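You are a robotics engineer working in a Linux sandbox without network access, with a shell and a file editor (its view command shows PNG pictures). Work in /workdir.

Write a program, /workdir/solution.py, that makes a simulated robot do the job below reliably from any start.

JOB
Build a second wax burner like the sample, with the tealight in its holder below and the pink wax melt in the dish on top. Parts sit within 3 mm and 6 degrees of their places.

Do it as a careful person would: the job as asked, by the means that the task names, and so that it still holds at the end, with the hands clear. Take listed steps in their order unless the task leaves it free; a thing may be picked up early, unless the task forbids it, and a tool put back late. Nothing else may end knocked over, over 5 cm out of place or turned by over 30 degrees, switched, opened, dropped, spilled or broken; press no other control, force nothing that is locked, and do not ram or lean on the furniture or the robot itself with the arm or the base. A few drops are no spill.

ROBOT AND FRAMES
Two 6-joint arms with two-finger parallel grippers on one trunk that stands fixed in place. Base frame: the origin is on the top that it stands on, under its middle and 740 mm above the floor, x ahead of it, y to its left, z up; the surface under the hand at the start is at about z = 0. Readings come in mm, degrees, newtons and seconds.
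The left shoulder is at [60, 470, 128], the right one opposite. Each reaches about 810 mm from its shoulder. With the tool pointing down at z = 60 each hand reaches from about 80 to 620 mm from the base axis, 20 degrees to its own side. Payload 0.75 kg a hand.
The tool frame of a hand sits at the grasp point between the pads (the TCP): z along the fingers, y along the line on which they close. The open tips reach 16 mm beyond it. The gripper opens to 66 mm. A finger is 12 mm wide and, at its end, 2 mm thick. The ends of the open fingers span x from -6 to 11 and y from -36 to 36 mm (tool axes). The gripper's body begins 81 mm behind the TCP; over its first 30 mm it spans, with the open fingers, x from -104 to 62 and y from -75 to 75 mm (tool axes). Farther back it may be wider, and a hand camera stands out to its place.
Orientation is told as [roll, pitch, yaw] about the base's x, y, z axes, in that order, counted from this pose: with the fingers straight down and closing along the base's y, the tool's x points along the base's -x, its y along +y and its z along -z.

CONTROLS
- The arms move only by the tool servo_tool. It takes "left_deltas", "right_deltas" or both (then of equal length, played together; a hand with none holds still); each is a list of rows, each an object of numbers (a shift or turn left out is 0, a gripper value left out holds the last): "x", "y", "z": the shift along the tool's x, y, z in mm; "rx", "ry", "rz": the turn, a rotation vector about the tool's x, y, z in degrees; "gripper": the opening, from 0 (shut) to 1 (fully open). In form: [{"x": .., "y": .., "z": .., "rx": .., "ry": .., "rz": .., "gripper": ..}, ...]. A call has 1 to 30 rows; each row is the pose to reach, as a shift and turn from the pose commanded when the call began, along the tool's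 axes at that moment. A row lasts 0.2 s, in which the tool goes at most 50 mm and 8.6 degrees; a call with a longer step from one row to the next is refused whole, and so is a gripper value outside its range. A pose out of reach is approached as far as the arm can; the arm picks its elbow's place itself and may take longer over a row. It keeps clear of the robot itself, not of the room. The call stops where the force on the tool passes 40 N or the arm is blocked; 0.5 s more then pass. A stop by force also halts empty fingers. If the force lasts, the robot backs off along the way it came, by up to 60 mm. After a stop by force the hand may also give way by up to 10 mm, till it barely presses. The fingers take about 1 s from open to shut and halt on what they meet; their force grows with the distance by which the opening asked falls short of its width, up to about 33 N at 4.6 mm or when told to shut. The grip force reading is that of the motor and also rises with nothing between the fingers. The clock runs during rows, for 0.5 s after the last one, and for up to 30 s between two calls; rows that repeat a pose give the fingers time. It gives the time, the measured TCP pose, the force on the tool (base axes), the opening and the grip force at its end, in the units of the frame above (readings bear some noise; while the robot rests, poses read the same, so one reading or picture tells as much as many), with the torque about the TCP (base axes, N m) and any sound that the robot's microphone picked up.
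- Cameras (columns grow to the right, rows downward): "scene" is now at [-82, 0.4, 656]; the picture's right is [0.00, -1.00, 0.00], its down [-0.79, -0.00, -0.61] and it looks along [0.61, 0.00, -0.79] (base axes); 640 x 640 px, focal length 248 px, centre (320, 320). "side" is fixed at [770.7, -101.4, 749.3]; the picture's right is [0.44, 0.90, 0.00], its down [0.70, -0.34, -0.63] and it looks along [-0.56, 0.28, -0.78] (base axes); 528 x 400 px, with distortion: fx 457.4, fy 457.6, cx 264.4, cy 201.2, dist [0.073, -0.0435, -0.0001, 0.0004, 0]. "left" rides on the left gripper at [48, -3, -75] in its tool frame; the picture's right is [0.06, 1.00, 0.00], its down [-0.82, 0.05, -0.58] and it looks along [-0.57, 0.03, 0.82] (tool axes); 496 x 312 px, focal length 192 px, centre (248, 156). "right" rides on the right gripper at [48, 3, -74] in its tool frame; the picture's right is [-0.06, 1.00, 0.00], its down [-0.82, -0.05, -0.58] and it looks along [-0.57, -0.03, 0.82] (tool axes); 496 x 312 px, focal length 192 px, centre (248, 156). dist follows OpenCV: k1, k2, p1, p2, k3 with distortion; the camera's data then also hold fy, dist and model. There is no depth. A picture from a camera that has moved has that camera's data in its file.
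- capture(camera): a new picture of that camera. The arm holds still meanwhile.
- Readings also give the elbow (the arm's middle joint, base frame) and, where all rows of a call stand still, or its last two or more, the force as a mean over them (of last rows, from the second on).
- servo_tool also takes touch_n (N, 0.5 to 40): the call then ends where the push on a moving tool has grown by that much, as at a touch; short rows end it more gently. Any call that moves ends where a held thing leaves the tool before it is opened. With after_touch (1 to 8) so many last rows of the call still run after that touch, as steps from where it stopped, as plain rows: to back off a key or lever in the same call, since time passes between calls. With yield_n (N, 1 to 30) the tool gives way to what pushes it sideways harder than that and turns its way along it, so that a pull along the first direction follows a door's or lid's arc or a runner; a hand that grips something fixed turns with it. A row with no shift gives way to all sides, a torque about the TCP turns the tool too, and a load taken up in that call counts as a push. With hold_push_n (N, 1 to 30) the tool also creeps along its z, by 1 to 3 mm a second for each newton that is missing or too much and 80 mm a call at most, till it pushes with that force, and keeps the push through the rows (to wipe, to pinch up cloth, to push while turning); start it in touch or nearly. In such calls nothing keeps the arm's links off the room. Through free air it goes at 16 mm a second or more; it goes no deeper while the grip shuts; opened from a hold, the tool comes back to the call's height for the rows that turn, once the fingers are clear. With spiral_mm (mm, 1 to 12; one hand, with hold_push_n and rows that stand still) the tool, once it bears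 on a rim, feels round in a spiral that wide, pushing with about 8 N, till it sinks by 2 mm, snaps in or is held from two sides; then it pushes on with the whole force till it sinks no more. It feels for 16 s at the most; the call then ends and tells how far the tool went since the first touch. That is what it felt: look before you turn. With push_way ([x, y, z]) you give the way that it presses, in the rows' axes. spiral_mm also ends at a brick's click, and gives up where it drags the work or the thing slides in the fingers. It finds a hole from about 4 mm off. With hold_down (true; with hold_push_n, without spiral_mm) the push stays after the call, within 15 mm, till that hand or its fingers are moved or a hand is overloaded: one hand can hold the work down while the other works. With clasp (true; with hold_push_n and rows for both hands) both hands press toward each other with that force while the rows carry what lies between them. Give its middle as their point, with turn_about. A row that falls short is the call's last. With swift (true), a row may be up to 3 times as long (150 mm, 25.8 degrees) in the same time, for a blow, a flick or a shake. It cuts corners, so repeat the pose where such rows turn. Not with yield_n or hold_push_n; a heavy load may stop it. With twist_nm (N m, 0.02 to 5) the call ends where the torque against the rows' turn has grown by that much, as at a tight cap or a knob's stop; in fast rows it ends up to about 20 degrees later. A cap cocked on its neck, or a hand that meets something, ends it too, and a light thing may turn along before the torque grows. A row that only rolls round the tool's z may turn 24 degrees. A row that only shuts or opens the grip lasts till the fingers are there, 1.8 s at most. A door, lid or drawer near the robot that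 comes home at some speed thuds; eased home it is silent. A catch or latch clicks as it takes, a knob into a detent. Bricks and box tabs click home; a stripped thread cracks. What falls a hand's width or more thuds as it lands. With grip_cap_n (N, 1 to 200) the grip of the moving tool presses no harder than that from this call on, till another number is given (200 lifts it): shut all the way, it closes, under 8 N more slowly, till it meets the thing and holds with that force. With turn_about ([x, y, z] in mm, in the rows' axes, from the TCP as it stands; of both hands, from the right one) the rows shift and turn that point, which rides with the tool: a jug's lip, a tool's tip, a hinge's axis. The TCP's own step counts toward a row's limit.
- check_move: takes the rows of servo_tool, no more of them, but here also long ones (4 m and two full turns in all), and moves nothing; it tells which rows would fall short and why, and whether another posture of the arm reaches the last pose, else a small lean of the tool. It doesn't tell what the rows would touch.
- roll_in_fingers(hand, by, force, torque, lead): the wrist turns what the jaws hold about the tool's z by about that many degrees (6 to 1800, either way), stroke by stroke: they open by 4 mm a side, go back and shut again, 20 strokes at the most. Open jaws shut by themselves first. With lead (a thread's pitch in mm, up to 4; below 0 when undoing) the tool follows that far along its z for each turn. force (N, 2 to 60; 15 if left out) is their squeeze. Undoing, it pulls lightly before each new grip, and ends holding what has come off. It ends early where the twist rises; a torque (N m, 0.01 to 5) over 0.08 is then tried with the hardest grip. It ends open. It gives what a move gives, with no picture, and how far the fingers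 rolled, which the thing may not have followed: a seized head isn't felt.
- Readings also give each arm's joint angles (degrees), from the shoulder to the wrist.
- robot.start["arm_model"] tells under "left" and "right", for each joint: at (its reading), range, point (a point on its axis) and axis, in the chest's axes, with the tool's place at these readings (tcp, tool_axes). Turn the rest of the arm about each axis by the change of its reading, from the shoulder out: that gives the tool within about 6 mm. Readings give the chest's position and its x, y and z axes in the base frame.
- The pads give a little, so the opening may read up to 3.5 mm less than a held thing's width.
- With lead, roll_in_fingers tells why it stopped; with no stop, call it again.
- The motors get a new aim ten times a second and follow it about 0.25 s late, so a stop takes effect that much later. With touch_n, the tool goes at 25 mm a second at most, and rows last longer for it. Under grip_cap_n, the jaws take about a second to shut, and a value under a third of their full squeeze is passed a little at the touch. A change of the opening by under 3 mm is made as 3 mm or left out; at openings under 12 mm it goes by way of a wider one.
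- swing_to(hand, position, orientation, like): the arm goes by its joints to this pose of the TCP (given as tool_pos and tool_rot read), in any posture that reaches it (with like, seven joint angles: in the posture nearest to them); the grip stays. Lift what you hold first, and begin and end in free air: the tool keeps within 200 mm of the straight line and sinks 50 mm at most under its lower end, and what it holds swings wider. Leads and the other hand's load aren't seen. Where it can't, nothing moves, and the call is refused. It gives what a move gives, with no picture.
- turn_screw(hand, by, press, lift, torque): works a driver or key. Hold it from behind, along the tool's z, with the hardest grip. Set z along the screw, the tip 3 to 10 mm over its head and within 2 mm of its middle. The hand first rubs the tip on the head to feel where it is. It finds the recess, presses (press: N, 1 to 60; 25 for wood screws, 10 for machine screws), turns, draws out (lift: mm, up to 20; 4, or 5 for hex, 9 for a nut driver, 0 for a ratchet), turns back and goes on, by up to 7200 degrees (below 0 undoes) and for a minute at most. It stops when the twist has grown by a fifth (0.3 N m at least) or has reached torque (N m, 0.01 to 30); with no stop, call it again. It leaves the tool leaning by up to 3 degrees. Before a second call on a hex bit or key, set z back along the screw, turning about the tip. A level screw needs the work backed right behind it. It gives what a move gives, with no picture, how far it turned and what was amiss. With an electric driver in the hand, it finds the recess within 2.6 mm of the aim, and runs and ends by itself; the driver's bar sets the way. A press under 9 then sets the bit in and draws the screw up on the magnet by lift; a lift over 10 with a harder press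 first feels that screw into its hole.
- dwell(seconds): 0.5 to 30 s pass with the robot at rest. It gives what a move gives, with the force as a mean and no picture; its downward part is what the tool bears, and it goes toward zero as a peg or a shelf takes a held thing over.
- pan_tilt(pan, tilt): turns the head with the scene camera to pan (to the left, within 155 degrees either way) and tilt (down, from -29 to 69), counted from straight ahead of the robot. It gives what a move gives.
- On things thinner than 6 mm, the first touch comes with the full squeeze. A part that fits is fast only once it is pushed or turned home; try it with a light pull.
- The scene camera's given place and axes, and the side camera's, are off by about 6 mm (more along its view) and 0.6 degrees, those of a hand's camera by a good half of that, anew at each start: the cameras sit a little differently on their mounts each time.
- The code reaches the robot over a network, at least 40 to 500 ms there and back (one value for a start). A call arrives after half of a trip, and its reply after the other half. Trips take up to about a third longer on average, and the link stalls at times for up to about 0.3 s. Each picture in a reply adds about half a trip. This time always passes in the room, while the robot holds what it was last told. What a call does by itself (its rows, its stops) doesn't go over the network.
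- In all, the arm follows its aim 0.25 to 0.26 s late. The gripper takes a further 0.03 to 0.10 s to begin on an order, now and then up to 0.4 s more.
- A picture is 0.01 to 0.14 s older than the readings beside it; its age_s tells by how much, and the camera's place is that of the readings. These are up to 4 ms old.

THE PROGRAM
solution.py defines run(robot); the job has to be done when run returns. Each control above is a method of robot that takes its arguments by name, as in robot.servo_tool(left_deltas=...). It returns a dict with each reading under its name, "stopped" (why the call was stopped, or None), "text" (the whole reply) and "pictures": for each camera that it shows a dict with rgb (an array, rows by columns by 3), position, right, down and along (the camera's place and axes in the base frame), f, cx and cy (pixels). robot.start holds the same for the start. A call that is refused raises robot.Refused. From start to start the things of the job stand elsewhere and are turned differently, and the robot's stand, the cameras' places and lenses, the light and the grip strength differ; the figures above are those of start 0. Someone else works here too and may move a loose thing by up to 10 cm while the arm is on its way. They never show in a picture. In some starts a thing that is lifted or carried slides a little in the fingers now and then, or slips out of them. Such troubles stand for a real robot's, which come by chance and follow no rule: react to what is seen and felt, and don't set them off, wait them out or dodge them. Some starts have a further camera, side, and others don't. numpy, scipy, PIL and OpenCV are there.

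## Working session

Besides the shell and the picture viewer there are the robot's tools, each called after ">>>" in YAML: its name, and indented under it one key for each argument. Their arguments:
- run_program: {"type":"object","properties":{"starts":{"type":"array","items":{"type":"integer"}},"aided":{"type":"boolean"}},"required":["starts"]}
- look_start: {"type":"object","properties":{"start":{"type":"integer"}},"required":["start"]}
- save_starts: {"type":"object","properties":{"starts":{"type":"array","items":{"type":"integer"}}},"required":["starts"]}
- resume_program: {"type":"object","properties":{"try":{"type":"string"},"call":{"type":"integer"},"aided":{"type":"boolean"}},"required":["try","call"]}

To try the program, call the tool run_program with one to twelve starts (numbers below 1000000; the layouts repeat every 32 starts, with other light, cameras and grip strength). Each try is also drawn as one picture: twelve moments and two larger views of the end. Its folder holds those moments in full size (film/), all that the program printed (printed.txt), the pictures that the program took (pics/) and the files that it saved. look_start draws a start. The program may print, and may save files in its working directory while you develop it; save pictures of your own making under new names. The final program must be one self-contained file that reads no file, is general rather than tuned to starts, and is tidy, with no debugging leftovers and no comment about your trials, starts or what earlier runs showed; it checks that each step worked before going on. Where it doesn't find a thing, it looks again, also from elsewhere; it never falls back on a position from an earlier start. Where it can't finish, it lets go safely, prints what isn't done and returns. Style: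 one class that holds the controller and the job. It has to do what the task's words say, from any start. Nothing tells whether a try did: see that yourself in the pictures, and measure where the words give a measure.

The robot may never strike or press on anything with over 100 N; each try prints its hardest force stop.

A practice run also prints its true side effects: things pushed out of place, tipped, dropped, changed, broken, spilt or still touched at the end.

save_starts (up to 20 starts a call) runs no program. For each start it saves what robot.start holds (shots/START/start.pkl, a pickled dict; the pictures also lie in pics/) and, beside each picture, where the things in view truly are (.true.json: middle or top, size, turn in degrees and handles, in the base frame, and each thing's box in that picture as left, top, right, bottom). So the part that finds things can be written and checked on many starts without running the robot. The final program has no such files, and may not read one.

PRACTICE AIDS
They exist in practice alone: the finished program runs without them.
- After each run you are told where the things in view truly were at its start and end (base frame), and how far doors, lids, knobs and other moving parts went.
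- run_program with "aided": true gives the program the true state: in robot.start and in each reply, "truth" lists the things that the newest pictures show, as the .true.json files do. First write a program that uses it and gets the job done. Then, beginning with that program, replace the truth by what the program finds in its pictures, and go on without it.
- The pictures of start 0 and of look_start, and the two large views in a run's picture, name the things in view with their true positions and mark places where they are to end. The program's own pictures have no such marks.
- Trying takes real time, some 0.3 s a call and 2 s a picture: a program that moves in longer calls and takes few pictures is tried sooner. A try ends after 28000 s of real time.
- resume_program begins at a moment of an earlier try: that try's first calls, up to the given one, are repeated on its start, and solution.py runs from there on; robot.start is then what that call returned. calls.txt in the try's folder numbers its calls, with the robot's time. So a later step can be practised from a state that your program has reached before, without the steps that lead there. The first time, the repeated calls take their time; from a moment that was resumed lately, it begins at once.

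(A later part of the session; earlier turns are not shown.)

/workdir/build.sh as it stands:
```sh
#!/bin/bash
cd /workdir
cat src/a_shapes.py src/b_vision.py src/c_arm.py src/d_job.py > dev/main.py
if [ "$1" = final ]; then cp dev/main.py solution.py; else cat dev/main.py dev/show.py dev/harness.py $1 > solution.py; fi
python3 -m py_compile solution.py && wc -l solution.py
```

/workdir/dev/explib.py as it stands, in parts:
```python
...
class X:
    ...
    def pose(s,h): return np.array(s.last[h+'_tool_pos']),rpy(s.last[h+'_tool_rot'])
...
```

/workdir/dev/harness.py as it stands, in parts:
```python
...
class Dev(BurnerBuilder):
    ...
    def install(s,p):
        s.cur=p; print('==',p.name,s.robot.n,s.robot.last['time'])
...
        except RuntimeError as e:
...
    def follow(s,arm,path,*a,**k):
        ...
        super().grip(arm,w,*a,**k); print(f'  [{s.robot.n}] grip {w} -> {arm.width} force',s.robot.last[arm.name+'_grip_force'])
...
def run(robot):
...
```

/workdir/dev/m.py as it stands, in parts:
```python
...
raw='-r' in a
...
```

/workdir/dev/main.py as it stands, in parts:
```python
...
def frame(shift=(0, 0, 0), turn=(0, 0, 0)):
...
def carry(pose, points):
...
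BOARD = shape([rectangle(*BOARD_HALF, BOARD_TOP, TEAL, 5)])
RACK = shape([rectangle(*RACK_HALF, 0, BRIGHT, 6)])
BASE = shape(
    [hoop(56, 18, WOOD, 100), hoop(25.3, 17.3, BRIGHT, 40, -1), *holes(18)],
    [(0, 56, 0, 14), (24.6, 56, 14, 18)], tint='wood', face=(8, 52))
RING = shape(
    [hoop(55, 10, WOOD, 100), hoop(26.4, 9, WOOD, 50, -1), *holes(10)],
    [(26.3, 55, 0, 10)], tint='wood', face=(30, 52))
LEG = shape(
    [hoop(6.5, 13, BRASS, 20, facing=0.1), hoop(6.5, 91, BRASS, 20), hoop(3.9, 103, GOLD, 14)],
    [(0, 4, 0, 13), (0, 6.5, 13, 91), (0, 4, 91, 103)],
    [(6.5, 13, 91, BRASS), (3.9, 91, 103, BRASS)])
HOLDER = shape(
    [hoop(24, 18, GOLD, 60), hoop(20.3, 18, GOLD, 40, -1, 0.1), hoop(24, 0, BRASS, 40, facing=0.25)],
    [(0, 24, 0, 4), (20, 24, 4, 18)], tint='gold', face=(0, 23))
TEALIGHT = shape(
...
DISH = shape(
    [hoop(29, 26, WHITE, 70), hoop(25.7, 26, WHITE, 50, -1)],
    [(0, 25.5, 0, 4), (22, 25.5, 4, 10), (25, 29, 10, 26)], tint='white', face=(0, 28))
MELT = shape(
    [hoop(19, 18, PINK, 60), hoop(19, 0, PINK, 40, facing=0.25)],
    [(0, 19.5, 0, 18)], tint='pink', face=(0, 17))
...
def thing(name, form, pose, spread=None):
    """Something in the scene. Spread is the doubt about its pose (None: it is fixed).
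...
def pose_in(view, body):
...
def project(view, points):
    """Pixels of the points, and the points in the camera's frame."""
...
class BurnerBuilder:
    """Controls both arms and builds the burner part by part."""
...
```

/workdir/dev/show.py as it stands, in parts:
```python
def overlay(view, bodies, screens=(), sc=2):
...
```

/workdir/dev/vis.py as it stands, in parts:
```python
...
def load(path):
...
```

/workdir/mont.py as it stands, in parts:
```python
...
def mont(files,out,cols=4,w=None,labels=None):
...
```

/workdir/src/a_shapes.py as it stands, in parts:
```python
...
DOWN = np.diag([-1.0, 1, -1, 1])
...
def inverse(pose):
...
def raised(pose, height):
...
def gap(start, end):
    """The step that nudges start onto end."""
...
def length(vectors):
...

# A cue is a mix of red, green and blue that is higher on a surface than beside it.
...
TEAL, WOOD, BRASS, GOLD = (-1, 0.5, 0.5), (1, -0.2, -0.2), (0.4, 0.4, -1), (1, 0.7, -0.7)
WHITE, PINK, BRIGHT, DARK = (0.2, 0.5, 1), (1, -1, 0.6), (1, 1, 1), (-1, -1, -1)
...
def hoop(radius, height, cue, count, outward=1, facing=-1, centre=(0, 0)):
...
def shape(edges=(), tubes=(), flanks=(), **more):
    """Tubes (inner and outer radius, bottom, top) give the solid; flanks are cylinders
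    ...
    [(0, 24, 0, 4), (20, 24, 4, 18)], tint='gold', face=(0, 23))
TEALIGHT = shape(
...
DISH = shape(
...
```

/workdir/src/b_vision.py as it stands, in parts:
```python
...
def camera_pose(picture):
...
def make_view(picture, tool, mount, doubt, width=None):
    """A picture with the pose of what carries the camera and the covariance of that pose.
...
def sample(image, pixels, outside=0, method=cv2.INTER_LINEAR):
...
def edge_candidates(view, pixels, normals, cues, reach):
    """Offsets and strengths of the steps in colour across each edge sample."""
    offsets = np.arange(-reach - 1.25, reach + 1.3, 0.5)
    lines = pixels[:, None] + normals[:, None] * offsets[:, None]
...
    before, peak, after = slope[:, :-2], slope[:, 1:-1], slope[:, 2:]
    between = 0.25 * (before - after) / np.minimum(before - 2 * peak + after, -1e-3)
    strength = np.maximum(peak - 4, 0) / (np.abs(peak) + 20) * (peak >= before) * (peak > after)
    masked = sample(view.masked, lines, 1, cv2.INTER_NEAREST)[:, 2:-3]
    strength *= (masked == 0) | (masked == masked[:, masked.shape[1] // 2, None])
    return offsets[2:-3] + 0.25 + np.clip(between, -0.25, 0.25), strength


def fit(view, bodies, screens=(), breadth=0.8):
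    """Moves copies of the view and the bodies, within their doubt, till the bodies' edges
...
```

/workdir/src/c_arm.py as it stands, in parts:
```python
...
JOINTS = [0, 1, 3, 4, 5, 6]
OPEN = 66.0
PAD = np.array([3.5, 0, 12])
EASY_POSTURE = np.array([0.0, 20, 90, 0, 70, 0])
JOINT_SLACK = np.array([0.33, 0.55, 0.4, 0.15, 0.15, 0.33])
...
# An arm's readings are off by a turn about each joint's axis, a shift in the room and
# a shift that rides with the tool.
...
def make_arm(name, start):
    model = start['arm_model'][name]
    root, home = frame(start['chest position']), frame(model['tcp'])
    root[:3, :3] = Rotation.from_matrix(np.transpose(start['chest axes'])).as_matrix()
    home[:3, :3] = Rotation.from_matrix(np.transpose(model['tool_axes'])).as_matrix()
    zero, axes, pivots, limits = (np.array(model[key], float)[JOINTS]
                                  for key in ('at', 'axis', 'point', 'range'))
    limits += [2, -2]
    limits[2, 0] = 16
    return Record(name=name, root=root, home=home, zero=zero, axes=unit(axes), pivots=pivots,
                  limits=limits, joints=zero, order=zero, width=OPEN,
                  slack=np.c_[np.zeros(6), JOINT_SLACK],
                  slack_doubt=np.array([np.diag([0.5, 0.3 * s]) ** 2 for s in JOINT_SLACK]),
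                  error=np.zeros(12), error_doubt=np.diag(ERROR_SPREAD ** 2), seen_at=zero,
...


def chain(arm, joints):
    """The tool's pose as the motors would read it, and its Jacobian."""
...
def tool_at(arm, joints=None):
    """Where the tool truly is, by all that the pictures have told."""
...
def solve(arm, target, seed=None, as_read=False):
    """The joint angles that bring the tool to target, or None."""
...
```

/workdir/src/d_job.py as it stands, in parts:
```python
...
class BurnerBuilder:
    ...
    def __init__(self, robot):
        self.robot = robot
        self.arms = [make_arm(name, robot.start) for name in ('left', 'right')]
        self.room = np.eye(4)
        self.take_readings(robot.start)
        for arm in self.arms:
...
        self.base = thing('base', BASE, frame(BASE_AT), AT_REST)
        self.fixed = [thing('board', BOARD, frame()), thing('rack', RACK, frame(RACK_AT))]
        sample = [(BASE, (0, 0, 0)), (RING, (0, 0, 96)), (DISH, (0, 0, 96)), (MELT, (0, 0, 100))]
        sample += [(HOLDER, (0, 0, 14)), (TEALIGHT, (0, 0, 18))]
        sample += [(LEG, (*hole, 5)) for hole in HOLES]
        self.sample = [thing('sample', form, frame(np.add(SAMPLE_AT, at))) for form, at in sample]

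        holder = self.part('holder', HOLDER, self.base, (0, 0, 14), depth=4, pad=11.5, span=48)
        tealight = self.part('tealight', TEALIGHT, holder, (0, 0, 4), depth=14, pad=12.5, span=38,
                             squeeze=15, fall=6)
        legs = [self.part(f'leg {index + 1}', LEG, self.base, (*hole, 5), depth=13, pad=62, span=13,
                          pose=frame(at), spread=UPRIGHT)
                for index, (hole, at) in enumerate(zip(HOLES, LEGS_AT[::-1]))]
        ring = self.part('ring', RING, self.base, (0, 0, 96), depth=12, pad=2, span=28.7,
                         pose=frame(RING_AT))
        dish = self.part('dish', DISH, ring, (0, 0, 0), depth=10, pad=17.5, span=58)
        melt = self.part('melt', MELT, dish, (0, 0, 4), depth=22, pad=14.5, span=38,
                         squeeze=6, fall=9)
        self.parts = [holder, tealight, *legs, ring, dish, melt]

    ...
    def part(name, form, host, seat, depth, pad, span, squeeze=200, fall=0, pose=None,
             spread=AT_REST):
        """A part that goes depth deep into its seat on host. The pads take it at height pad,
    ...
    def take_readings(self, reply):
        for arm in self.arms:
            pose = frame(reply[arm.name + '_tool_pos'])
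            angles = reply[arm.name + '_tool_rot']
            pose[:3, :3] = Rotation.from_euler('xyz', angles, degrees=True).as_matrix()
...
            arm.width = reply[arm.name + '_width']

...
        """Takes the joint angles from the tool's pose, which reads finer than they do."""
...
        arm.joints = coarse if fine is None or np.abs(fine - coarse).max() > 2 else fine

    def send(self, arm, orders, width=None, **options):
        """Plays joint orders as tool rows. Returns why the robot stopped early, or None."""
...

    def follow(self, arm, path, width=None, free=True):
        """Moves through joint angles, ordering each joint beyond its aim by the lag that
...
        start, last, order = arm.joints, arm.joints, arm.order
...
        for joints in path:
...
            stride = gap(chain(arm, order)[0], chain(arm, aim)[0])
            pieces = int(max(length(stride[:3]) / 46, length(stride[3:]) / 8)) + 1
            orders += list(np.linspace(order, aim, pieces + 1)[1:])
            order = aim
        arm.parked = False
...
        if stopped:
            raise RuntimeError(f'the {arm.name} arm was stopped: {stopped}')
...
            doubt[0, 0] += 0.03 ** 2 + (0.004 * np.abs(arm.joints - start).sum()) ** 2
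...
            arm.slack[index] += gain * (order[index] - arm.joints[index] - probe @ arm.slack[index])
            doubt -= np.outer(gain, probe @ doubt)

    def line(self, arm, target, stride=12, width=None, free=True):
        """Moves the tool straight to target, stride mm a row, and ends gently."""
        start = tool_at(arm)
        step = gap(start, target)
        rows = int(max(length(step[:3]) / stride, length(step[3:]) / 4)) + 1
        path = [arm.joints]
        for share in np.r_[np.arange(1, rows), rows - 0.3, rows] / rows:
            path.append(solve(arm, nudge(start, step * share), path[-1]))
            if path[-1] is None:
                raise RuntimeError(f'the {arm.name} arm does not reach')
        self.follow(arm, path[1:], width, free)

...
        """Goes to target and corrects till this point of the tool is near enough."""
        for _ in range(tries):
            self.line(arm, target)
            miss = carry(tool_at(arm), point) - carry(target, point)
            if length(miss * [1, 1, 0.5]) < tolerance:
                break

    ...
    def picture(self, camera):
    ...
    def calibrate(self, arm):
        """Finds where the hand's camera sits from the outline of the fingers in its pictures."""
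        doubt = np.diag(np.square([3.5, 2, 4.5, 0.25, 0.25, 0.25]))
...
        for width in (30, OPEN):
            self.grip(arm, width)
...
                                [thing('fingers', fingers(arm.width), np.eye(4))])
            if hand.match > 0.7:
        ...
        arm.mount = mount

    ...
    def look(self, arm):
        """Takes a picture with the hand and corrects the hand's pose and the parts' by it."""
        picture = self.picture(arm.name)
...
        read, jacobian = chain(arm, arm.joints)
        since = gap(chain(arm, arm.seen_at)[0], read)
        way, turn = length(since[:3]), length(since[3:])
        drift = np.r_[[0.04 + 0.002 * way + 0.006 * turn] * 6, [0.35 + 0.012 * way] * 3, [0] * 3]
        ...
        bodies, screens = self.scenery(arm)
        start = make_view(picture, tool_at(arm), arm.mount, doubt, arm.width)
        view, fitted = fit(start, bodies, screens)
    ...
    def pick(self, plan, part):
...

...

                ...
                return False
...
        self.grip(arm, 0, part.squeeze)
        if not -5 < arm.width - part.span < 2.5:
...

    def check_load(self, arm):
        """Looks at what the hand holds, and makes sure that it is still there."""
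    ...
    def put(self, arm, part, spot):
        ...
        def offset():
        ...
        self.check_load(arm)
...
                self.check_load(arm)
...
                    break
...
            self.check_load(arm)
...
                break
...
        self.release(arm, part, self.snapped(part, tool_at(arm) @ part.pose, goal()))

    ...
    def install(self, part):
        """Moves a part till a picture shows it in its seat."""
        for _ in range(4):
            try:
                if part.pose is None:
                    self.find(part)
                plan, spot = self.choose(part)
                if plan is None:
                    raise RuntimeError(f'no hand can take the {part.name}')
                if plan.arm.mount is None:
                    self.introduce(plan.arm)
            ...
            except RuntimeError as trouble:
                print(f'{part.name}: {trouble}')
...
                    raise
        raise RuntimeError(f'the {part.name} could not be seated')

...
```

>>> run_program:
  starts: [0]
  aided: true

```text
start 0: the program ran to its end; ended at 95 s after 52 calls; force stops 0; side effects: none; picture: runs/007_start0/film.png
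truly, at the start (base frame, mm): burner base middle [368.0, 184.0, 18.0], turned 86.0 degrees; brass leg middle [448.0, 291.0, 65.0], turned 86.0 degrees; brass leg middle [398.0, 294.0, 65.0], turned 86.0 degrees; brass leg middle [348.0, 297.0, 65.0], turned 86.0 degrees; tealight holder middle [465.0, 120.0, 18.0], turned 86.0 degrees; white tealight middle [377.0, -91.0, 21.0], turned 53.0 degrees; burner ring middle [363.0, 42.0, 23.0], turned 86.0 degrees; melt dish middle [251.0, -108.0, 13.0], turned -75.0 degrees; pink wax melt middle [452.0, -67.0, 18.0], turned -41.0 degrees; sample burner middle [380.0, 412.0, 70.0], turned 86.0 degrees; teal kit board middle [406.0, 182.0, 15.0], turned 86.0 degrees
truly, at the end (base frame, mm): burner base middle [368.0, 184.0, 18.0], turned 86.0 degrees; brass leg middle [448.0, 291.0, 65.0], turned 86.0 degrees; brass leg middle [398.0, 294.0, 65.0], turned 86.0 degrees; brass leg middle [348.0, 297.0, 65.0], turned 86.0 degrees; tealight holder middle [465.0, 120.0, 18.0], turned 86.0 degrees; white tealight middle [377.0, -91.0, 21.0], turned 53.0 degrees; burner ring middle [363.0, 42.0, 23.0], turned 86.0 degrees; melt dish middle [251.0, -108.0, 13.0], turned -75.0 degrees; pink wax melt middle [452.0, -67.0, 18.0], turned -41.0 degrees; teal kit board middle [406.0, 182.0, 15.0], turned 86.0 degrees; purple t-shirt middle [334.0, -502.0, 33.0], its own corners (two of the hem, then the upper outer ends) [[361.0, -458.0, 35.0], [370.0, -481.0, 1.0], [328.0, -542.0, 1.0], [310.0, -385.0, 11.0]], the middle of its top edge [272.0, -495.0, 2.0], 18% lying open; sample burner middle [380.0, 412.0, 70.0], turned 86.0 degrees
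03 -0.46] dp [ 2.08  0.58  3.28]
centre 40.5 dq [-0.18  0.34  0.04  0.35  0.21] lag [-0.14 -0.54 -0.01 -0.47] dp [ 2.03  0.67  3.29]
centre 41.3 dq [-0.18  0.33  0.03  0.35  0.23] lag [-0.14 -0.54 -0.00 -0.49] dp [ 2.00  0.67  3.19]
centre 42.1 dq [-0.18  0.36 -0.03  0.35  0.27] lag [-0.13 -0.56  0.06 -0.52] dp [ 1.84  0.70  3.13]
centre 43.0 dq [-0.19  0.37 -0.05  0.36  0.27] lag [-0.12 -0.57  0.08 -0.53] dp [ 1.79  0.79  3.15]
g30 44.6 dq [-0.19  0.40 -0.16  0.24  0.36] lag [-0.12 -0.60  0.19 -0.61] dp [ 1.51  1.13  2.91]
g66 46.0 dq [-0.22  0.35 -0.11  0.25  0.25] lag [-0.09 -0.56  0.13 -0.50] dp [ 1.31  1.39  2.76]
g30 47.4 dq [-0.20  0.42 -0.20  0.16  0.28] lag [-0.12 -0.62  0.22 -0.53] dp [ 1.07  1.45  2.92]
g66 48.8 dq [-0.22  0.34 -0.06  0.35  0.00] lag [-0.10 -0.55  0.08 -0.26] dp [ 0.73  1.02  2.91]
g30 50.2 dq [-0.17  0.37 -0.08  0.22 -0.19] lag [-0.15 -0.57  0.11 -0.07] dp [-0.02  0.92  3.01]
g66 51.6 dq [-0.21  0.41 -0.12  0.43 -0.11] lag [-0.11 -0.62  0.15 -0.15] dp [ 0.21  0.66  3.26]
down0 53.8 dq [-0.25  0.40  0.32  0.48 -0.33] lag [-0.25 -0.41  0.12 -0.20] dp [ 1.99  0.94  5.16]
down0 56.0 dq [-0.26  0.33 -0.13  0.47 -0.11] lag [-0.24 -0.33  0.57 -0.42] dp [-0.14  1.06  2.42]
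down0 58.2 dq [-0.29  0.33  0.18  0.49 -0.22] lag [-0.21 -0.34  0.26 -0.31] dp [ 1.30  1.31  3.90]
down0 60.5 dq [-0.34  0.33  0.35  0.50 -0.29] lag [-0.16 -0.34  0.10 -0.25] dp [ 2.06  1.76  4.63]
down0 62.7 dq [-0.33  0.30 -0.19  0.49 -0.02] lag [-0.17 -0.30  0.63 -0.52] dp [-0.30  1.64  1.84]
down2 65.3 dq [-0.31  0.33  0.00  0.38 -0.14] lag [-0.19 -0.34  0.44 -0.39] dp [ 0.52  1.81  3.07]
down2 67.9 dq [-0.32  0.32  0.02  0.38 -0.15] lag [-0.18 -0.33  0.42 -0.38] dp [ 0.56  1.95  3.06]
down2 70.5 dq [-0.32  0.23  0.01  0.37 -0.25] lag [-0.18 -0.24  0.43 -0.28] dp [-0.13  1.91  2.21]
down2 73.2 dq [-0.33  0.35  0.20  0.36 -0.27] lag [-0.17 -0.36  0.24 -0.27] dp [ 1.35  2.12  4.20]
down2 75.8 dq [-0.34  0.30  0.02  0.36 -0.13] lag [-0.15 -0.30  0.42 -0.41] dp [ 0.57  2.22  2.85]
down8 79.6 dq [-0.37  0.35  0.32  0.36 -0.48] lag [-0.13 -0.36  0.12 -0.05] dp [ 1.28  2.46  4.73]
down8 83.4 dq [-0.36  0.27 -0.05  0.36 -0.23] lag [-0.14 -0.28  0.49 -0.31] dp [-0.30  2.39  2.26]
down8 87.2 dq [-0.39  0.30  0.10  0.37 -0.30] lag [-0.11 -0.31  0.34 -0.23] dp [ 0.40  2.65  3.21]
down8 91.0 dq [-0.41  0.33  0.01  0.37 -0.24] lag [-0.09 -0.33  0.43 -0.29] dp [ 0.16  2.77  3.07]
down8 94.9 dq [-0.42  0.33 -0.02  0.37 -0.22] lag [-0.08 -0.34  0.46 -0.31] dp [ 0.09  2.86  2.98]
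```

```bash
cd /workdir; tail -46 runs/007_start0/printed.txt | head -30
```

```text
[60.92 31.75 68.58 -1.21 65.46  2.42]
hold 21.4 dq [-0.01  0.06 -0.08  0.01  0.12] lag [-0.49 -0.07  0.52 -0.65] dp [ 0.13  0.05  0.17]
hold 22.2 dq [-0.02  0.06 -0.04  0.01  0.08] lag [-0.48 -0.07  0.48 -0.62] dp [ 0.22  0.19  0.36]
hold 23.0 dq [-0.04  0.07  0.01  0.01  0.03] lag [-0.46 -0.07  0.44 -0.56] dp [ 0.33  0.33  0.64]
hold 23.8 dq [-0.02  0.16  0.01  0.01  0.03] lag [-0.48 -0.16  0.43 -0.57] dp [ 0.66  0.15  1.48]
hold 24.6 dq [-0.03  0.16  0.05  0.02 -0.00] lag [-0.47 -0.17  0.40 -0.53] dp [ 0.74  0.29  1.67]
hold 25.5 dq [-0.04  0.14  0.09  0.02 -0.03] lag [-0.46 -0.15  0.35 -0.50] dp [ 0.85  0.34  1.74]
hold 26.3 dq [-0.05  0.23 -0.04  0.02  0.11] lag [-0.45 -0.24  0.48 -0.64] dp [ 0.85  0.43  1.95]
hold 27.1 dq [-0.08  0.23  0.02  0.03  0.05] lag [-0.42 -0.24  0.42 -0.58] dp [ 1.00  0.70  2.22]
hold 27.9 dq [-0.09  0.25  0.01  0.04  0.04] lag [-0.41 -0.25  0.43 -0.57] dp [ 0.97  0.79  2.33]
hold 28.7 dq [-0.10  0.24  0.07  0.04 -0.01] lag [-0.40 -0.25  0.37 -0.53] dp [ 1.11  0.84  2.50]
dwell 30.0 dq [-0.11  0.24  0.10  0.04 -0.04] lag [-0.39 -0.25  0.34 -0.49] dp [ 1.19  0.97  2.69]
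dwell 31.3 dq [-0.15  0.29  0.02  0.14  0.09] lag [-0.35 -0.30  0.42 -0.62] dp [ 1.30  1.03  2.76]
dwell 32.6 dq [-0.16  0.31  0.02  0.14  0.06] lag [-0.34 -0.32  0.42 -0.60] dp [ 1.30  1.11  2.97]
dwell 33.9 dq [-0.18  0.31  0.06  0.15  0.03] lag [-0.32 -0.32  0.38 -0.56] dp [ 1.38  1.25  3.15]
dwell 35.2 dq [-0.18  0.30  0.10  0.15 -0.00] lag [-0.32 -0.31  0.34 -0.53] dp [ 1.49  1.30  3.23]
dwell 36.5 dq [-0.17  0.30  0.13  0.14 -0.03] lag [-0.33 -0.30  0.31 -0.51] dp [ 1.57  1.21  3.31]
centre 37.3 dq [-0.16  0.31  0.13  0.35  0.15] lag [-0.15 -0.51 -0.10 -0.41] dp [ 2.26  0.55  3.44]
centre 38.1 dq [-0.17  0.38 -0.00  0.35  0.32] lag [-0.15 -0.58  0.03 -0.58] dp [ 2.26  0.55  3.44]
centre 38.9 dq [-0.16  0.30  0.12  0.35  0.17] lag [-0.15 -0.51 -0.09 -0.43] dp [ 2.23  0.55  3.34]
centre 39.7 dq [-0.17  0.33  0.06  0.35  0.21] lag [-0.15 -0.53 -0.03 -0.46] dp [ 2.08  0.58  3.28]
centre 40.5 dq [-0.18  0.34  0.04  0.35  0.21] lag [-0.14 -0.54 -0.01 -0.47] dp [ 2.03  0.67  3.29]
centre 41.3 dq [-0.18  0.33  0.03  0.35  0.23] lag [-0.14 -0.54 -0.00 -0.49] dp [ 2.00  0.67  3.19]
centre 42.1 dq [-0.18  0.36 -0.03  0.35  0.27] lag [-0.13 -0.56  0.06 -0.52] dp [ 1.84  0.70  3.13]
centre 43.0 dq [-0.19  0.37 -0.05  0.36  0.27] lag [-0.12 -0.57  0.08 -0.53] dp [ 1.79  0.79  3.15]
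g30 44.6 dq [-0.19  0.40 -0.16  0.24  0.36] lag [-0.12 -0.60  0.19 -0.61] dp [ 1.51  1.13  2.91]
g66 46.0 dq [-0.22  0.35 -0.11  0.25  0.25] lag [-0.09 -0.56  0.13 -0.50] dp [ 1.31  1.39  2.76]
g30 47.4 dq [-0.20  0.42 -0.20  0.16  0.28] lag [-0.12 -0.62  0.22 -0.53] dp [ 1.07  1.45  2.92]
g66 48.8 dq [-0.22  0.34 -0.06  0.35  0.00] lag [-0.10 -0.55  0.08 -0.26] dp [ 0.73  1.02  2.91]
g30 50.2 dq [-0.17  0.37 -0.08  0.22 -0.19] lag [-0.15 -0.57  0.11 -0.07] dp [-0.02  0.92  3.01]
```

```bash
cd /workdir; cat > dev/ed.py <<'E'
def sub(f,*pairs):
    p='/workdir/'+f; s=open(p).read()
    for a,b in zip(pairs[::2],pairs[1::2]):
        assert s.count(a)==1,(s.count(a),a)
        s=s.replace(a,b)
    open(p,'w').write(s)
def between(f,a,b,new):
    p='/workdir/'+f; s=open(p).read(); assert s.count(a)==1,(s.count(a),a); i=s.index(a); j=s.index(b,i+1) if b else len(s)
    open(p,'w').write(s[:i]+new+s[j:])
E
python3 - <<'E'
import sys; sys.path.insert(0,'dev')
from ed import *
sub('src/a_shapes.py',
"# A cue is a mix of red, green and blue that is higher on a surface than beside it.\n",
"# A cue is a mix of red, green and blue that is higher on a surface than beside it.\n# Any change of colour will do for a surface that mirrors.\nMIRROR = (0, 0, 0)\n",
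"TEALIGHT = shape([hoop(19, 17, WHITE, 60)], [(0, 19, 0, 17)], tint='white', face=(0, 17))",
"""TEALIGHT = shape(
    [hoop(19, 16, WHITE, 60), hoop(19, 0, MIRROR, 40, facing=0.25)],
    [(0, 19, 0, 16)], [(19, 0, 16, MIRROR)], tint='white', face=(0, 17))""")
sub('src/b_vision.py',
"""    profile = (sample(view.rgb, lines, method=cv2.INTER_CUBIC) * cues[:, None]).sum(2)
    slope = profile[:, :-3] - profile[:, 3:]
""","""    colours = sample(view.rgb, lines, method=cv2.INTER_CUBIC)
    steps = colours[:, :-3] - colours[:, 3:]
    slope = np.where(cues.any(1)[:, None], (steps * cues[:, None]).sum(2), length(steps) - 4)
""")
sub('src/c_arm.py',"mount=None, load=None, parked=False)","told_mount=None, mount=None, load=None, parked=False)")
between('src/d_job.py',"    def follow(self","    def line(self",'''    def follow(self, arm, path, width=None, free=True):
        """Moves through joint angles, ordering each joint beyond its aim by the lag that
        friction gives it. After a move through free air that lag is learned anew, and it is
        taken back out of the order so that the joints do not creep on."""
        start, last, order = arm.joints, arm.joints, arm.order
        heading, orders = np.zeros(6), []
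        for joints in path:
            moving = np.abs(joints - last) > 0.05
            heading = np.where(moving, np.sign(joints - last), heading)
            last = np.where(moving, joints, last)
            aim = joints + arm.slack[:, 0] + arm.slack[:, 1] * heading
            stride = gap(chain(arm, order)[0], chain(arm, aim)[0])
            pieces = int(max(length(stride[:3]) / 46, length(stride[3:]) / 8)) + 1
            orders += list(np.linspace(order, aim, pieces + 1)[1:])
            order = aim
        arm.parked = False
        stopped = self.send(arm, [*orders, order, order - free * arm.slack[:, 1] * heading], width)
        if stopped:
            raise RuntimeError(f'the {arm.name} arm was stopped: {stopped}')
        for index in np.flatnonzero(heading * free):
            doubt, probe = arm.slack_doubt[index], np.array([1, heading[index]])
            doubt[0, 0] += 0.03 ** 2 + (0.004 * np.abs(arm.joints - start).sum()) ** 2
            gain = doubt @ probe / (probe @ doubt @ probe + SCATTER[index] ** 2)
            arm.slack[index] += gain * (order[index] - arm.joints[index] - probe @ arm.slack[index])
            doubt -= np.outer(gain, probe @ doubt)

''')
sub('src/c_arm.py',"order=zero, heading=np.zeros(6), width=OPEN,","order=zero, width=OPEN,",
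"JOINT_SLACK = np.array([0.33, 0.55, 0.4, 0.15, 0.15, 0.33])\n","JOINT_SLACK = np.array([0.33, 0.55, 0.4, 0.15, 0.15, 0.33])\nSCATTER = np.array([0.07, 0.12, 0.22, 0.1, 0.2, 0.1])\n")
sub('src/d_job.py',
"""        read = chain(arm, arm.joints)[0]
        doubt = np.diag(np.square([3.5, 2, 4.5, 0.25, 0.25, 0.25]))
        mount = None
""","""        doubt = np.diag(np.square([3.5, 2, 4.5, 0.25, 0.25, 0.25]))
        mount = arm.told_mount
""",
"""            picture = self.picture(arm.name)
            if mount is None:
                mount = inverse(read) @ self.room @ camera_pose(picture)
            view, (hand,) = fit(make_view(picture, mount, np.eye(4), doubt),
""","""            view, (hand,) = fit(make_view(self.picture(arm.name), mount, np.eye(4), doubt),
""",
"""        self.take_readings(robot.start)
""","""        self.take_readings(robot.start)
        for arm in self.arms:
            camera = camera_pose(robot.start['pictures'][arm.name])
            arm.told_mount = inverse(chain(arm, arm.joints)[0]) @ camera
""",
"""        read, jacobian = chain(arm, arm.joints)
        since =""","""        picture = self.picture(arm.name)
        self.note_pose(arm, camera_pose(picture) @ inverse(arm.told_mount), arm.joints)
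        read, jacobian = chain(arm, arm.joints)
        since =""",
"start = make_view(self.picture(arm.name), tool_at(arm)","start = make_view(picture, tool_at(arm)",
"""            coarse = np.array(reply[arm.name + '_joint angles'])[JOINTS]
            fine = solve(arm, self.room @ pose @ DOWN, coarse, as_read=True)
            arm.joints = coarse if fine is None or np.abs(fine - coarse).max() > 2 else fine
            arm.width = reply[arm.name + '_width']
""","""            self.note_pose(arm, pose @ DOWN, np.array(reply[arm.name + '_joint angles'])[JOINTS])
            arm.width = reply[arm.name + '_width']

    def note_pose(self, arm, pose, coarse):
        \"\"\"Takes the joint angles from the tool's pose, which reads finer than they do.\"\"\"
        fine = solve(arm, self.room @ pose, coarse, as_read=True)
        arm.joints = coarse if fine is None or np.abs(fine - coarse).max() > 2 else fine
""",
"def settle(self, arm, target, tolerance, point=PAD, tries=4):","def settle(self, arm, target, tolerance, point=PAD, tries=3):",
"""            if length(gap(tool_at(arm), aim(distance))[:3]) > 1.2:
                self.settle(arm, aim(distance), 1.0)
""","""            if length(gap(tool_at(arm), aim(distance))[:3]) > 1.8:
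                self.settle(arm, aim(distance), 1.3)
""",
"""        for _ in range(4):
            self.settle(arm, aim(depth + 3), 0.6, part.pose[:3, 3])
            self.check_load(arm)
            if length(offset()[:2]) < 0.8:
                break
        self.line(arm, aim(fall if fall else -4), 4, free=False)
        self.check_load(arm)
""","""        for _ in range(6):
            for _ in range(3):
                self.settle(arm, aim(depth + 4), 1.0, part.pose[:3, 3])
                self.check_load(arm)
                if length(offset()[:2]) < 1.1:
                    break
            self.line(arm, aim(fall if fall else -3), 3, free=False)
            self.check_load(arm)
            if offset()[2] < fall + 2:
                break
            self.line(arm, raised(tool_at(arm), depth + 6 - offset()[2]), 5, free=False)
""",
"depth=14, pad=13.5, span=38,\n                             squeeze=10","depth=14, pad=12.5, span=38,\n                             squeeze=15",
"""                print(f'{part.name}: {trouble}')
                raise
""","""                print(f'{part.name}: {trouble}')
                if any(arm.load for arm in self.arms):
                    raise
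""","for _ in range(8):\n            try:","for _ in range(4):\n            try:")
sub('dev/harness.py',"""s.robot.last['time']); return super().install(p)""","""s.robot.last['time'])
        try: super().install(p)
        except RuntimeError as e:
            print('FAILED',p.name,e)
            if any(a.load for a in s.arms) or not CONTINUE: raise""","VERBOSE=True","VERBOSE=True; CONTINUE=True")
E
./build.sh
cat > dev/s.sh <<'E'
#!/bin/bash
# short log of a run: s.sh run [from part] 
d=$(ls -d /workdir/runs/$1*|head -1)
awk -v p="$2" -v q="$3" 'p==""||$0~"^== "p{f=1} q!=""&&$0~"^== "q{f=0} f' $d/printed.txt | sed -E 's/ err \[[^]]*\]//; s/ +/ /g; s/\[ /[/g; s/ \]/]/g' | cut -c1-${W:-190}
E
chmod +x dev/s.sh
```

```text
1289 solution.py
```

>>> run_program:
  starts: [0]
  aided: true

```text
start 0: the program ran to its end; ended at 189 s after 139 calls; force stops 0; side effects: none; picture: runs/008_start0/film.png
truly, at the start (base frame, mm): burner base middle [368.0, 184.0, 18.0], turned 86.0 degrees; brass leg middle [448.0, 291.0, 65.0], turned 86.0 degrees; brass leg middle [398.0, 294.0, 65.0], turned 86.0 degrees; brass leg middle [348.0, 297.0, 65.0], turned 86.0 degrees; tealight holder middle [465.0, 120.0, 18.0], turned 86.0 degrees; white tealight middle [377.0, -91.0, 21.0], turned 53.0 degrees; burner ring middle [363.0, 42.0, 23.0], turned 86.0 degrees; melt dish middle [251.0, -108.0, 13.0], turned -75.0 degrees; pink wax melt middle [452.0, -67.0, 18.0], turned -41.0 degrees; sample burner middle [380.0, 412.0, 70.0], turned 86.0 degrees; teal kit board middle [406.0, 182.0, 15.0], turned 86.0 degrees
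truly, at the end (base frame, mm): burner base middle [368.0, 183.0, 18.0], turned 87.0 degrees; brass leg middle [448.0, 291.0, 65.0], turned 86.0 degrees; brass leg middle [398.0, 294.0, 65.0], turned 86.0 degrees; brass leg middle [348.0, 297.0, 65.0], turned 86.0 degrees; tealight holder middle [367.0, 183.0, 31.0], turned 88.0 degrees; white tealight middle [367.0, 183.0, 38.0], turned 71.0 degrees; burner ring middle [363.0, 42.0, 23.0], turned 86.0 degrees; melt dish middle [251.0, -108.0, 13.0], turned -75.0 degrees; pink wax melt middle [452.0, -67.0, 18.0], turned -41.0 degrees; sample burner middle [380.0, 412.0, 70.0], turned 86.0 degrees; teal kit board middle [406.0, 182.0, 15.0], turned 86.0 degrees; purple t-shirt middle [334.0, -502.0, 33.0], its own corners (two of the hem, then the upper outer ends) [[361.0, -458.0, 35.0], [370.0, -481.0, 1.0], [328.0, -542.0, 1.0], [310.0, -385.0, 11.0]], the middle of its top edge [272.0, -495.0, 2.0], 18% lying open
n=2 miss [ 0.1  0.9 -1.7  0.3 -0.1 -0. ] F [-1.5  0.2 -0.8]
  [132] look left pick tool [-2.3 38.3 53.9] w 57.9 corr [-0.   0.3 -0.1  0.  -0.  -0.1] err [ 8.6 -2.4  1.8  2.2  0.4  0.7] hits 409/427 base:0.92/118 holder:0.96/45 tealight:0.98/65 ring:1.00/39 melt:0.89/56
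        tealight  at [-0.8 38.1 29.6] ax(1.9,1.9) yaw 16.0 seat miss [-0.5  0.   3.3 -1.9  1.9 -0. ]
  [133] line<settle n=2 miss [-0.4  1.4 -0.8  0.2 -0.1  0.2] F [-0.3  0.5 -1.3]
  [134] line<settle n=2 miss [-0.2 -0.2  0.3 -0.   0.1  0.1] F [ 0.3 -0.7  0.1]
  [135] grip 0 -> 45.8 force 12.8
  [136] grip 58 -> 57.9 force 0.1
  [137] line<pick n=5 miss [ 0.3 -0.1 -0.4 -0.  -0.1 -0. ] F [-0.5  1.3 -0.2]
tealight: the fingers missed the tealight
FAILED tealight the tealight could not be seated
The tealight is in place.
== leg 1 137 183.0
  plan leg 1 left cost 14 q [  33.6    1.1  117.    -2.2   60.6 -104.6] lean 0 spot None 0.3s
  [138] pass_over<travel n=23 miss [-1.1  0.9  2.7 -0.5  0.4  0.2] F [-1.   2.3 -0.4]
  [139] look left pick tool [104.6  72.2 167.4] w 32.8 corr [-3.9  3.8 -0.3 -0.  -0.2  0.2] err [ 6.  -3.   2.   2.2  0.9  0.2] hits 383/465 base:1.00/91 holder:1.00/30 tealight:1.00/29 leg 1:0.56/94 leg 2:0.57/95
        leg 1  at [112.1  65.3  13.9] ax(-0.4,-0.2) yaw -0.0 seat miss [113.7 -14.8  -0.8   0.2  -0.4  -0. ]
Traceback (most recent call last):
  File "solution.py", line 1286, in run
    try: d.run()
         ~~~~~^^
  File "solution.py", line 1207, in run
    self.install(part)
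    ~~~~~~~~~~~~^^^^^^
  File "solution.py", line 1273, in install
    try: super().install(p)
         ~~~~~~~~~~~~~~~^^^
  File "solution.py", line 1191, in install
    elif self.pick(plan, part):
         ~~~~~~~~~^^^^^^^^^^^^
  File "solution.py", line 1108, in pick
    self.confirm(self.look(arm), part)
    ~~~~~~~~~~~~^^^^^^^^^^^^^^^^^^^^^^
  File "solution.py", line 1081, in confirm
    if not self.search(view, part):
           ~~~~~~~~~~~^^^^^^^^^^^^
  File "solution.py", line 1263, in search
    r=super().search(v,p); print('  search',p.name,r,_p6(p.pose) if r else '',f'{p.match:.2f}/{p.seen}'); return r
  File "solution.py", line 943, in search
    for point in blobs(view, part.shape, 5):
                 ~~~~~^^^^^^^^^^^^^^^^^^^^^
  File "solution.py", line 434, in blobs
    colour = sample(tints(view)[form.tint], project(view, grid)[0]) * shown
                                ^^^^^^^^^
AttributeError: 'types.SimpleNamespace' object has no attribute 'tint'

calls 139 time 189.0 cpu 10
```

```bash
cd /workdir; dev/s.sh 008 tealight leg | grep -v "line<settle" | head -42; python3 dev/m.py 008 $(ls runs/008_start0/L*.jpg | sed 's/.*L0*//; s/.jpg//' | awk '$1>44' | head -7) 139 -c 130,10,240,190 -k 4 -w 450
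```

```text
== tealight 37 53.1
 plan tealight left cost 26 q [61. 51.7 48.3 -0.8 56.8 -2.9] lean 22 spot None 0.8s
 [38] pass_over<travel n=13 miss [1.6 2.3 -3.8 0.4 -0.6 0.] F [-2.3 3.8 -1.4]
 [39] look left sight tool [-239. 33.3 121.5] w 66.0 corr [0.5 -0.6 -1.6 -0.3 -0. 0.1] hits 68/68 
 tealight at [-274.7 12.2 9.3] ax(0.0,0.1) yaw -0.0 seat miss [-274.7 -25.7 -17.8 -0.1 0. -0.]
 search tealight True [-275.2 12.7 8.1] ax(-0.2,-0.1) yaw -0.0 0.95/82
 search dish True [-299.3 137.3 -0.3] ax(-0.1,0.0) yaw 0.0 1.00/86
 search melt True [-245.5 -60.9 9.9] ax(0.1,0.3) yaw 0.0 0.78/64
 plan tealight left cost 27 q [61.1 52.3 46.9 -0.5 58. -2.8] lean 22 spot None 0.9s
 [40] pass_over<travel n=4 miss [0.2 -3.1 -1.3 -0.4 -0.2 0.] F [1.5 -2.9 0.5]
 [41] look left pick tool [-261.7 17.6 68.5] w 58.0 corr [-0.4 0.1 0.1 -0.1 0.2 0.] hits 191/219 tealight:0.88/81 dish:0.96/45 melt:0.67/48
 tealight at [-275.4 12.5 7.9] ax(-0.3,-0.1) yaw 0.0 seat miss [-275.4 -25.3 -19.2 0.1 -0.3 0.]
 [45] look left pick tool [-269. 15.9 45.7] w 58.0 corr [-0.8 0.2 0.3 -0. -0.1 0.] hits 159/185 tealight:0.89/82 dish:0.93/29 melt:0.59/37
 tealight at [-275.8 12.4 7.7] ax(-0.4,-0.2) yaw 0.0 seat miss [-275.8 -25.4 -19.4 0.2 -0.4 0.]
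 [49] look left pick tool [-275.3 12.1 32.4] w 58.0 corr [-1.1 0.3 0.3 -0. -0. 0.1] hits 124/143 tealight:0.91/82 melt:0.60/30
 tealight at [-275.7 12.7 7.9] ax(-0.5,-0.4) yaw 0.0 seat miss [-275.6 -25.2 -19.1 0.4 -0.5 0.]
 [50] grip 0 -> 36.7 force 15.9
 [51] line<pick n=7 miss [-0. 0.3 2.2 0.1 0.2 0.2] F [2.9 -5.6 -0.3]
 [52] look left check_load tool [-274.8 12.7 68.5] w 36.7 corr [-0.4 0.4 -0.1 0. -0.2 -0.2] hits 189/213 tealight:0.92/79 dish:0.94/32 melt:0.78/73
 tealight held [-9.2 -0.1 -21.6] ax(23.7,0.8) yaw 147.6 at [-274.3 13. 45.] ax(-1.5,-1.6) yaw -0.1 seat miss [-274.2 -24.9 17.9 1.6 -1.5 0.]
 [53] pass_over<travel n=15 miss [0. 1.2 8.3 -1. 1. 0.2] F [0.3 0.1 0.3]
 [54] look left check_load tool [-1.1 39.1 88.5] w 36.7 corr [-1. -0.3 0.7 0.5 -0. -0.3] hits 340/354 base:0.98/83 holder:0.98/43 tealight:0.86/77 ring:1.00/42
 tealight held [-9.3 -0.2 -22.] ax(22.6,0.4) yaw 147.9 at [-1.6 38.5 64.7] ax(1.5,1.5) yaw 15.0 seat miss [-1.8 0.3 37.8 -1.5 1.5 -0.]
 [57] look left check_load tool [0.4 38.7 70.3] w 36.7 corr [-0.6 0.4 0.8 0. 0. 0.] hits 287/298 base:0.97/86 holder:0.97/35 tealight:0.92/76
 tealight held [-9.1 -0.2 -22.2] ax(22.3,0.4) yaw 147.9 at [0.3 38.7 46.3] ax(0.2,0.0) yaw 15.7 seat miss [0. 0.5 19.5 -0. 0.2 0.]
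 [58] line<put n=6 miss [-0.1 -2.6 1.9 -0.6 0.1 0.1] F [-3. 3. 9.8]
 [59] look left check_load tool [-0. 36.1 58.7] w 36.7 corr [-0.3 0.5 -0.1 -0. -0. -0.] hits 245/268 base:0.90/92 holder:0.83/29 tealight:0.86/66
 tealight held [-9.9 -0.5 -21.1] ax(23.1,0.9) yaw 147.7 at [0.4 36.9 35.4] ax(-0.0,-0.4) yaw 15.7 seat miss [-0.5 -0.8 8.5 0.4 -0. -0.]
 [60] line<put n=4 miss [1. 0.7 -0.9 0.2 -0.1 -0.1] F [1.2 0.1 -2.5]
 [64] look left check_load tool [0.1 38.1 68.1] w 36.7 corr [-0.7 0.2 0.5 0.1 -0. -0.] hits 277/293 base:0.97/86 holder:0.91/34 tealight:0.87/78
 tealight held [-9.4 -0.1 -21.8] ax(22.6,0.3) yaw 147.9 at [0.4 38. 44.4] ax(-0.4,0.6) yaw 15.6 seat miss [-0.3 0.4 17.6 -0.6 -0.4 -0.]
 [65] line<put n=5 miss [-1.1 -1. 2.1 -0.4 0.2 0.] F [-1.8 2.2 8.9]
 [66] look left check_load tool [-1. 37. 59.2] w 36.7 corr [-0.4 0.5 0.5 -0.1 0. -0.1] hits 255/266 base:0.98/90 holder:1.00/29 tealight:0.86/66
 tealight held [-9.9 -0.5 -21.] ax(23.2,0.9) yaw 147.7 at [-0.5 37.8 35.9] ax(0.2,-0.4) yaw 15.5 seat miss [-1.3 0.1 9.2 0.4 0.2 0.]
 [67] line<put n=4 miss [0.3 -0.1 -0.8 0.3 -0.1 -0.1] F [0.9 -0.1 -2.6]
 [71] look left check_load tool [-0.9 36.6 69.3] w 36.7 corr [-0.7 0.2 0.4 0.1 -0.1 -0.] hits 287/301 base:0.98/86 holder:0.97/37 tealight:0.86/78
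 tealight held [-9.3 -0.1 -21.9] ax(22.6,0.3) yaw 147.9 at [-0.8 36.3 45.5] ax(0.1,1.1) yaw 15.5 seat miss [-1.4 -1.5 18.8 -1.1 0.1 -0.]
 [74] look left check_load tool [-1. 37.9 69.9] w 36.7 corr [-1.2 0.5 0.1 0. -0.1 0.] hits 284/300 base:0.92/86 holder:0.94/36 tealight:0.91/76
 tealight held [-9.1 -0.3 -22.3] ax(22.2,0.4) yaw 148.0 at [-1.2 37.8 45.8] ax(0.3,0.3) yaw 15.4 seat miss [-1.7 0. 19.2 -0.3 0.3 0.]
 [78] look left check_load tool [0.4 38.5 69.4] w 36.7 corr [-0.9 0.4 0.4 0. 0. -0.] hits 284/294 base:0.99/86 holder:0.94/34 tealight:0.94/77
 tealight held [-9.1 -0.2 -22.4] ax(22.2,0.3) yaw 148.0 at [0.4 38.5 45.3] ax(-0.2,-0.1) yaw 15.4 seat miss [-0.1 0.7 18.7 0.1 -0.2 0.]
 [79] line<put n=6 miss [-0.4 -1.2 2. -0.3 0.2 0.] F [-2.5 0.8 5.6]
```

View /workdir/pics/z.png

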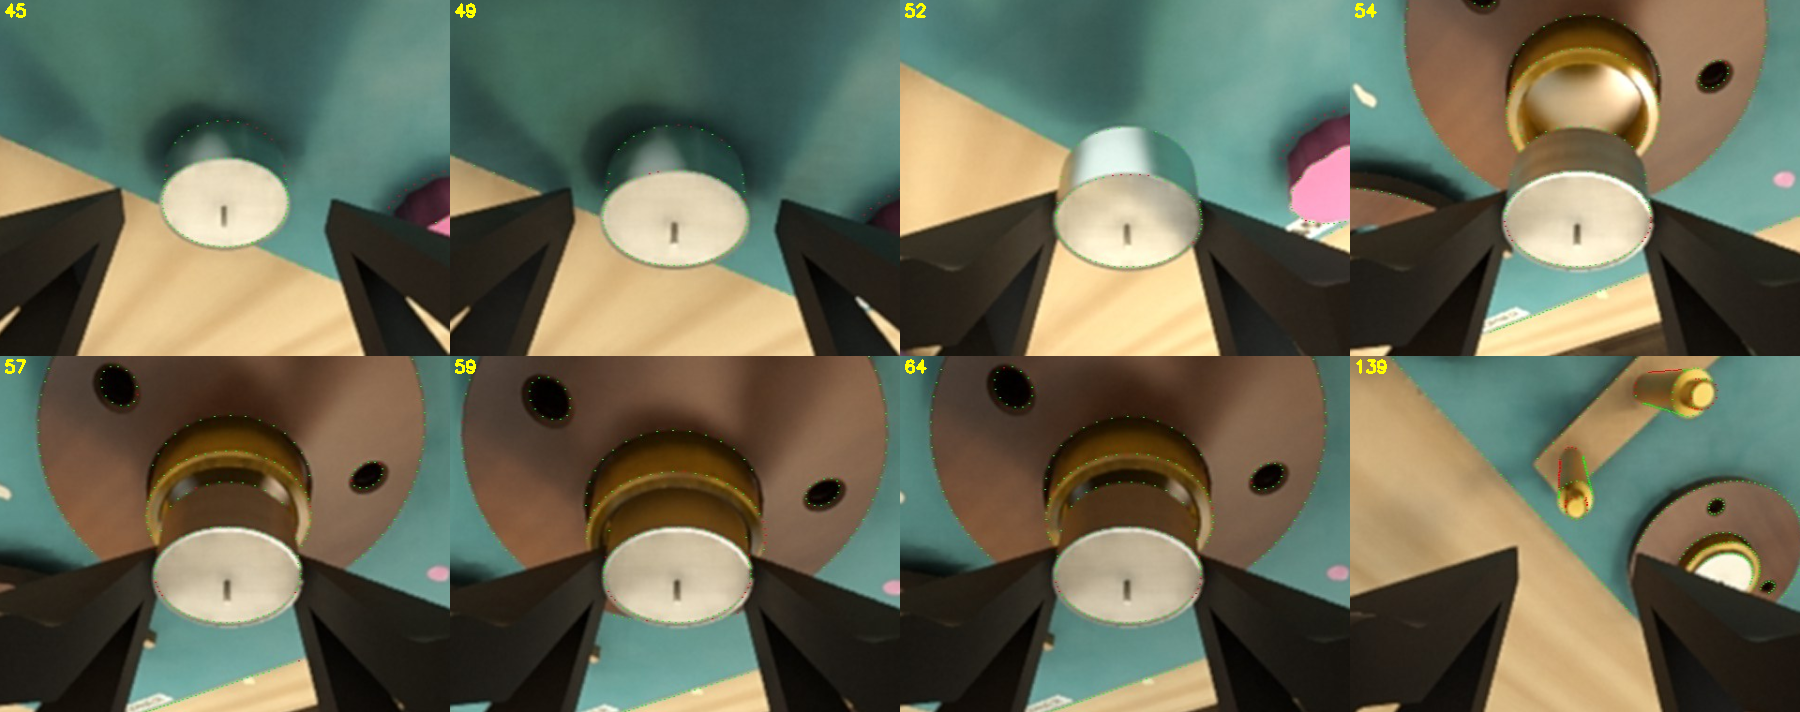

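```bash
cd /workdir; cat > dev/lib.py <<'E'
import sys,pickle,glob,json,time; sys.path[:0]=['/workdir','/workdir/dev']
exec(open('/workdir/dev/main.py').read()+open('/workdir/dev/show.py').read())
from mont import mont
np.set_printoptions(precision=2,suppress=True,linewidth=220)
FORM=dict(board=BOARD,rack=RACK,base=BASE,holder=HOLDER,tealight=TEALIGHT,leg=LEG,ring=RING,dish=DISH,melt=MELT)
class Fake:
    Refused=KeyError
    def __init__(s,st): s.start=st
JOB=BurnerBuilder(Fake(pickle.load(open('/workdir/shots/0/start.pkl','rb'))))
def rundir(r): return sorted(glob.glob(f'/workdir/runs/{r}*'))[0]
def looks(r,after=True):
    out={}
    for n,h,who,w,t0,b0,b1 in pickle.load(open(rundir(r)+'/dump.pkl','rb'))[0]:
        v=make_view(dict(rgb=w.rgb,f=w.f,cx=w.centre[0]+.5,cy=w.centre[1]+.5),w.tool if after else t0,w.mount,np.diag(np.square([1.5,1.5,1.5,.4,.4,.4])),w.width)
        B=[];k=0
        for name,pose,spread,held in (b1 if after else b0):
            if name=='sample': B.append(copy(JOB.sample[k])); k+=1; continue
            b=thing(name,FORM[name.split()[0]],pose,spread); b.held=held; B.append(b)
        v.who=who; v.hand=h; out[n]=(v,B)
    return out
def named(B,n): return [b for b in B if b.name==n][0]
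def zoom(v,B,b,half=60,sc=5,draw=True):
    im=overlay(v,B if draw else B[:1],JOB.sample[4:],sc); c=project(v,carry(pose_in(v,b),(0,0,b.shape.height*.7)))[0]
    im=cv2.copyMakeBorder(im,*[half*sc]*4,0); x,y=(c*sc).astype(int); return im[max(y,0):max(y,0)+2*half*sc,max(x,0):max(x,0)+2*half*sc]
E
cat > dev/c1.py <<'E'
from lib import *
D,log,room=pickle.load(open(rundir('008')+'/dump.pkl','rb'))
fs=sorted(glob.glob(rundir('008')+'/pics/*_left.json'))[1:]
caps=[i for i,(k,a,o) in enumerate(log) if k=='capture' and a['camera']=='left']
for f,i in list(zip(fs,caps))[:14]:
    o=[x for k,a,x in log[:i] if k=='servo_tool'][-1]; T=frame(o['left_tool_pos']); T[:3,:3]=Rotation.from_euler('xyz',o['left_tool_rot'],degrees=True).as_matrix()
    print(f[-13:],i+1,carry(inverse(T@DOWN),json.load(open(f))['position']),end='; ')
L=looks('008'); ims=[]
for n,name in ((49,'tealight'),(57,'tealight'),(132,'tealight'),(139,'leg 1')):
    v,B=L[n]; ims.append(zoom(v,B,named(B,name),50,6))
n=[k for k in L if L[k][0].who=='release'][0]; v,B=L[n]; ims.append(zoom(v,B,named(B,'holder'),50,6))
v,B=L[139]; ims.append(zoom(v,B,named(B,'leg 2'),50,6,False))
mont(ims,'pics/z.png',3)
E
python3 dev/c1.py
```

```text
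011_left.json 8 [ 48.77  -3.88 -74.47]; 013_left.json 10 [ 48.77  -3.88 -74.47]; 014_left.json 11 [ 48.77  -3.88 -74.47]; 017_left.json 13 [ 48.51  -3.84 -74.36]; 019_left.json 15 [ 48.17  -3.5  -74.43]; 024_left.json 19 [ 48.22  -3.91 -74.44]; 026_left.json 21 [ 48.52  -3.89 -74.03]; 030_left.json 24 [ 48.55  -3.69 -74.58]; 033_left.json 26 [ 48.49  -3.8  -74.36]; 035_left.json 28 [ 48.37  -3.76 -74.35]; 038_left.json 31 [ 48.34  -3.63 -74.5 ]; 041_left.json 33 [ 48.48  -3.8  -74.48]; 046_left.json 37 [ 48.31  -3.7  -74.44]; 048_left.json 39 [ 48.11  -3.78 -74.41]; 
```

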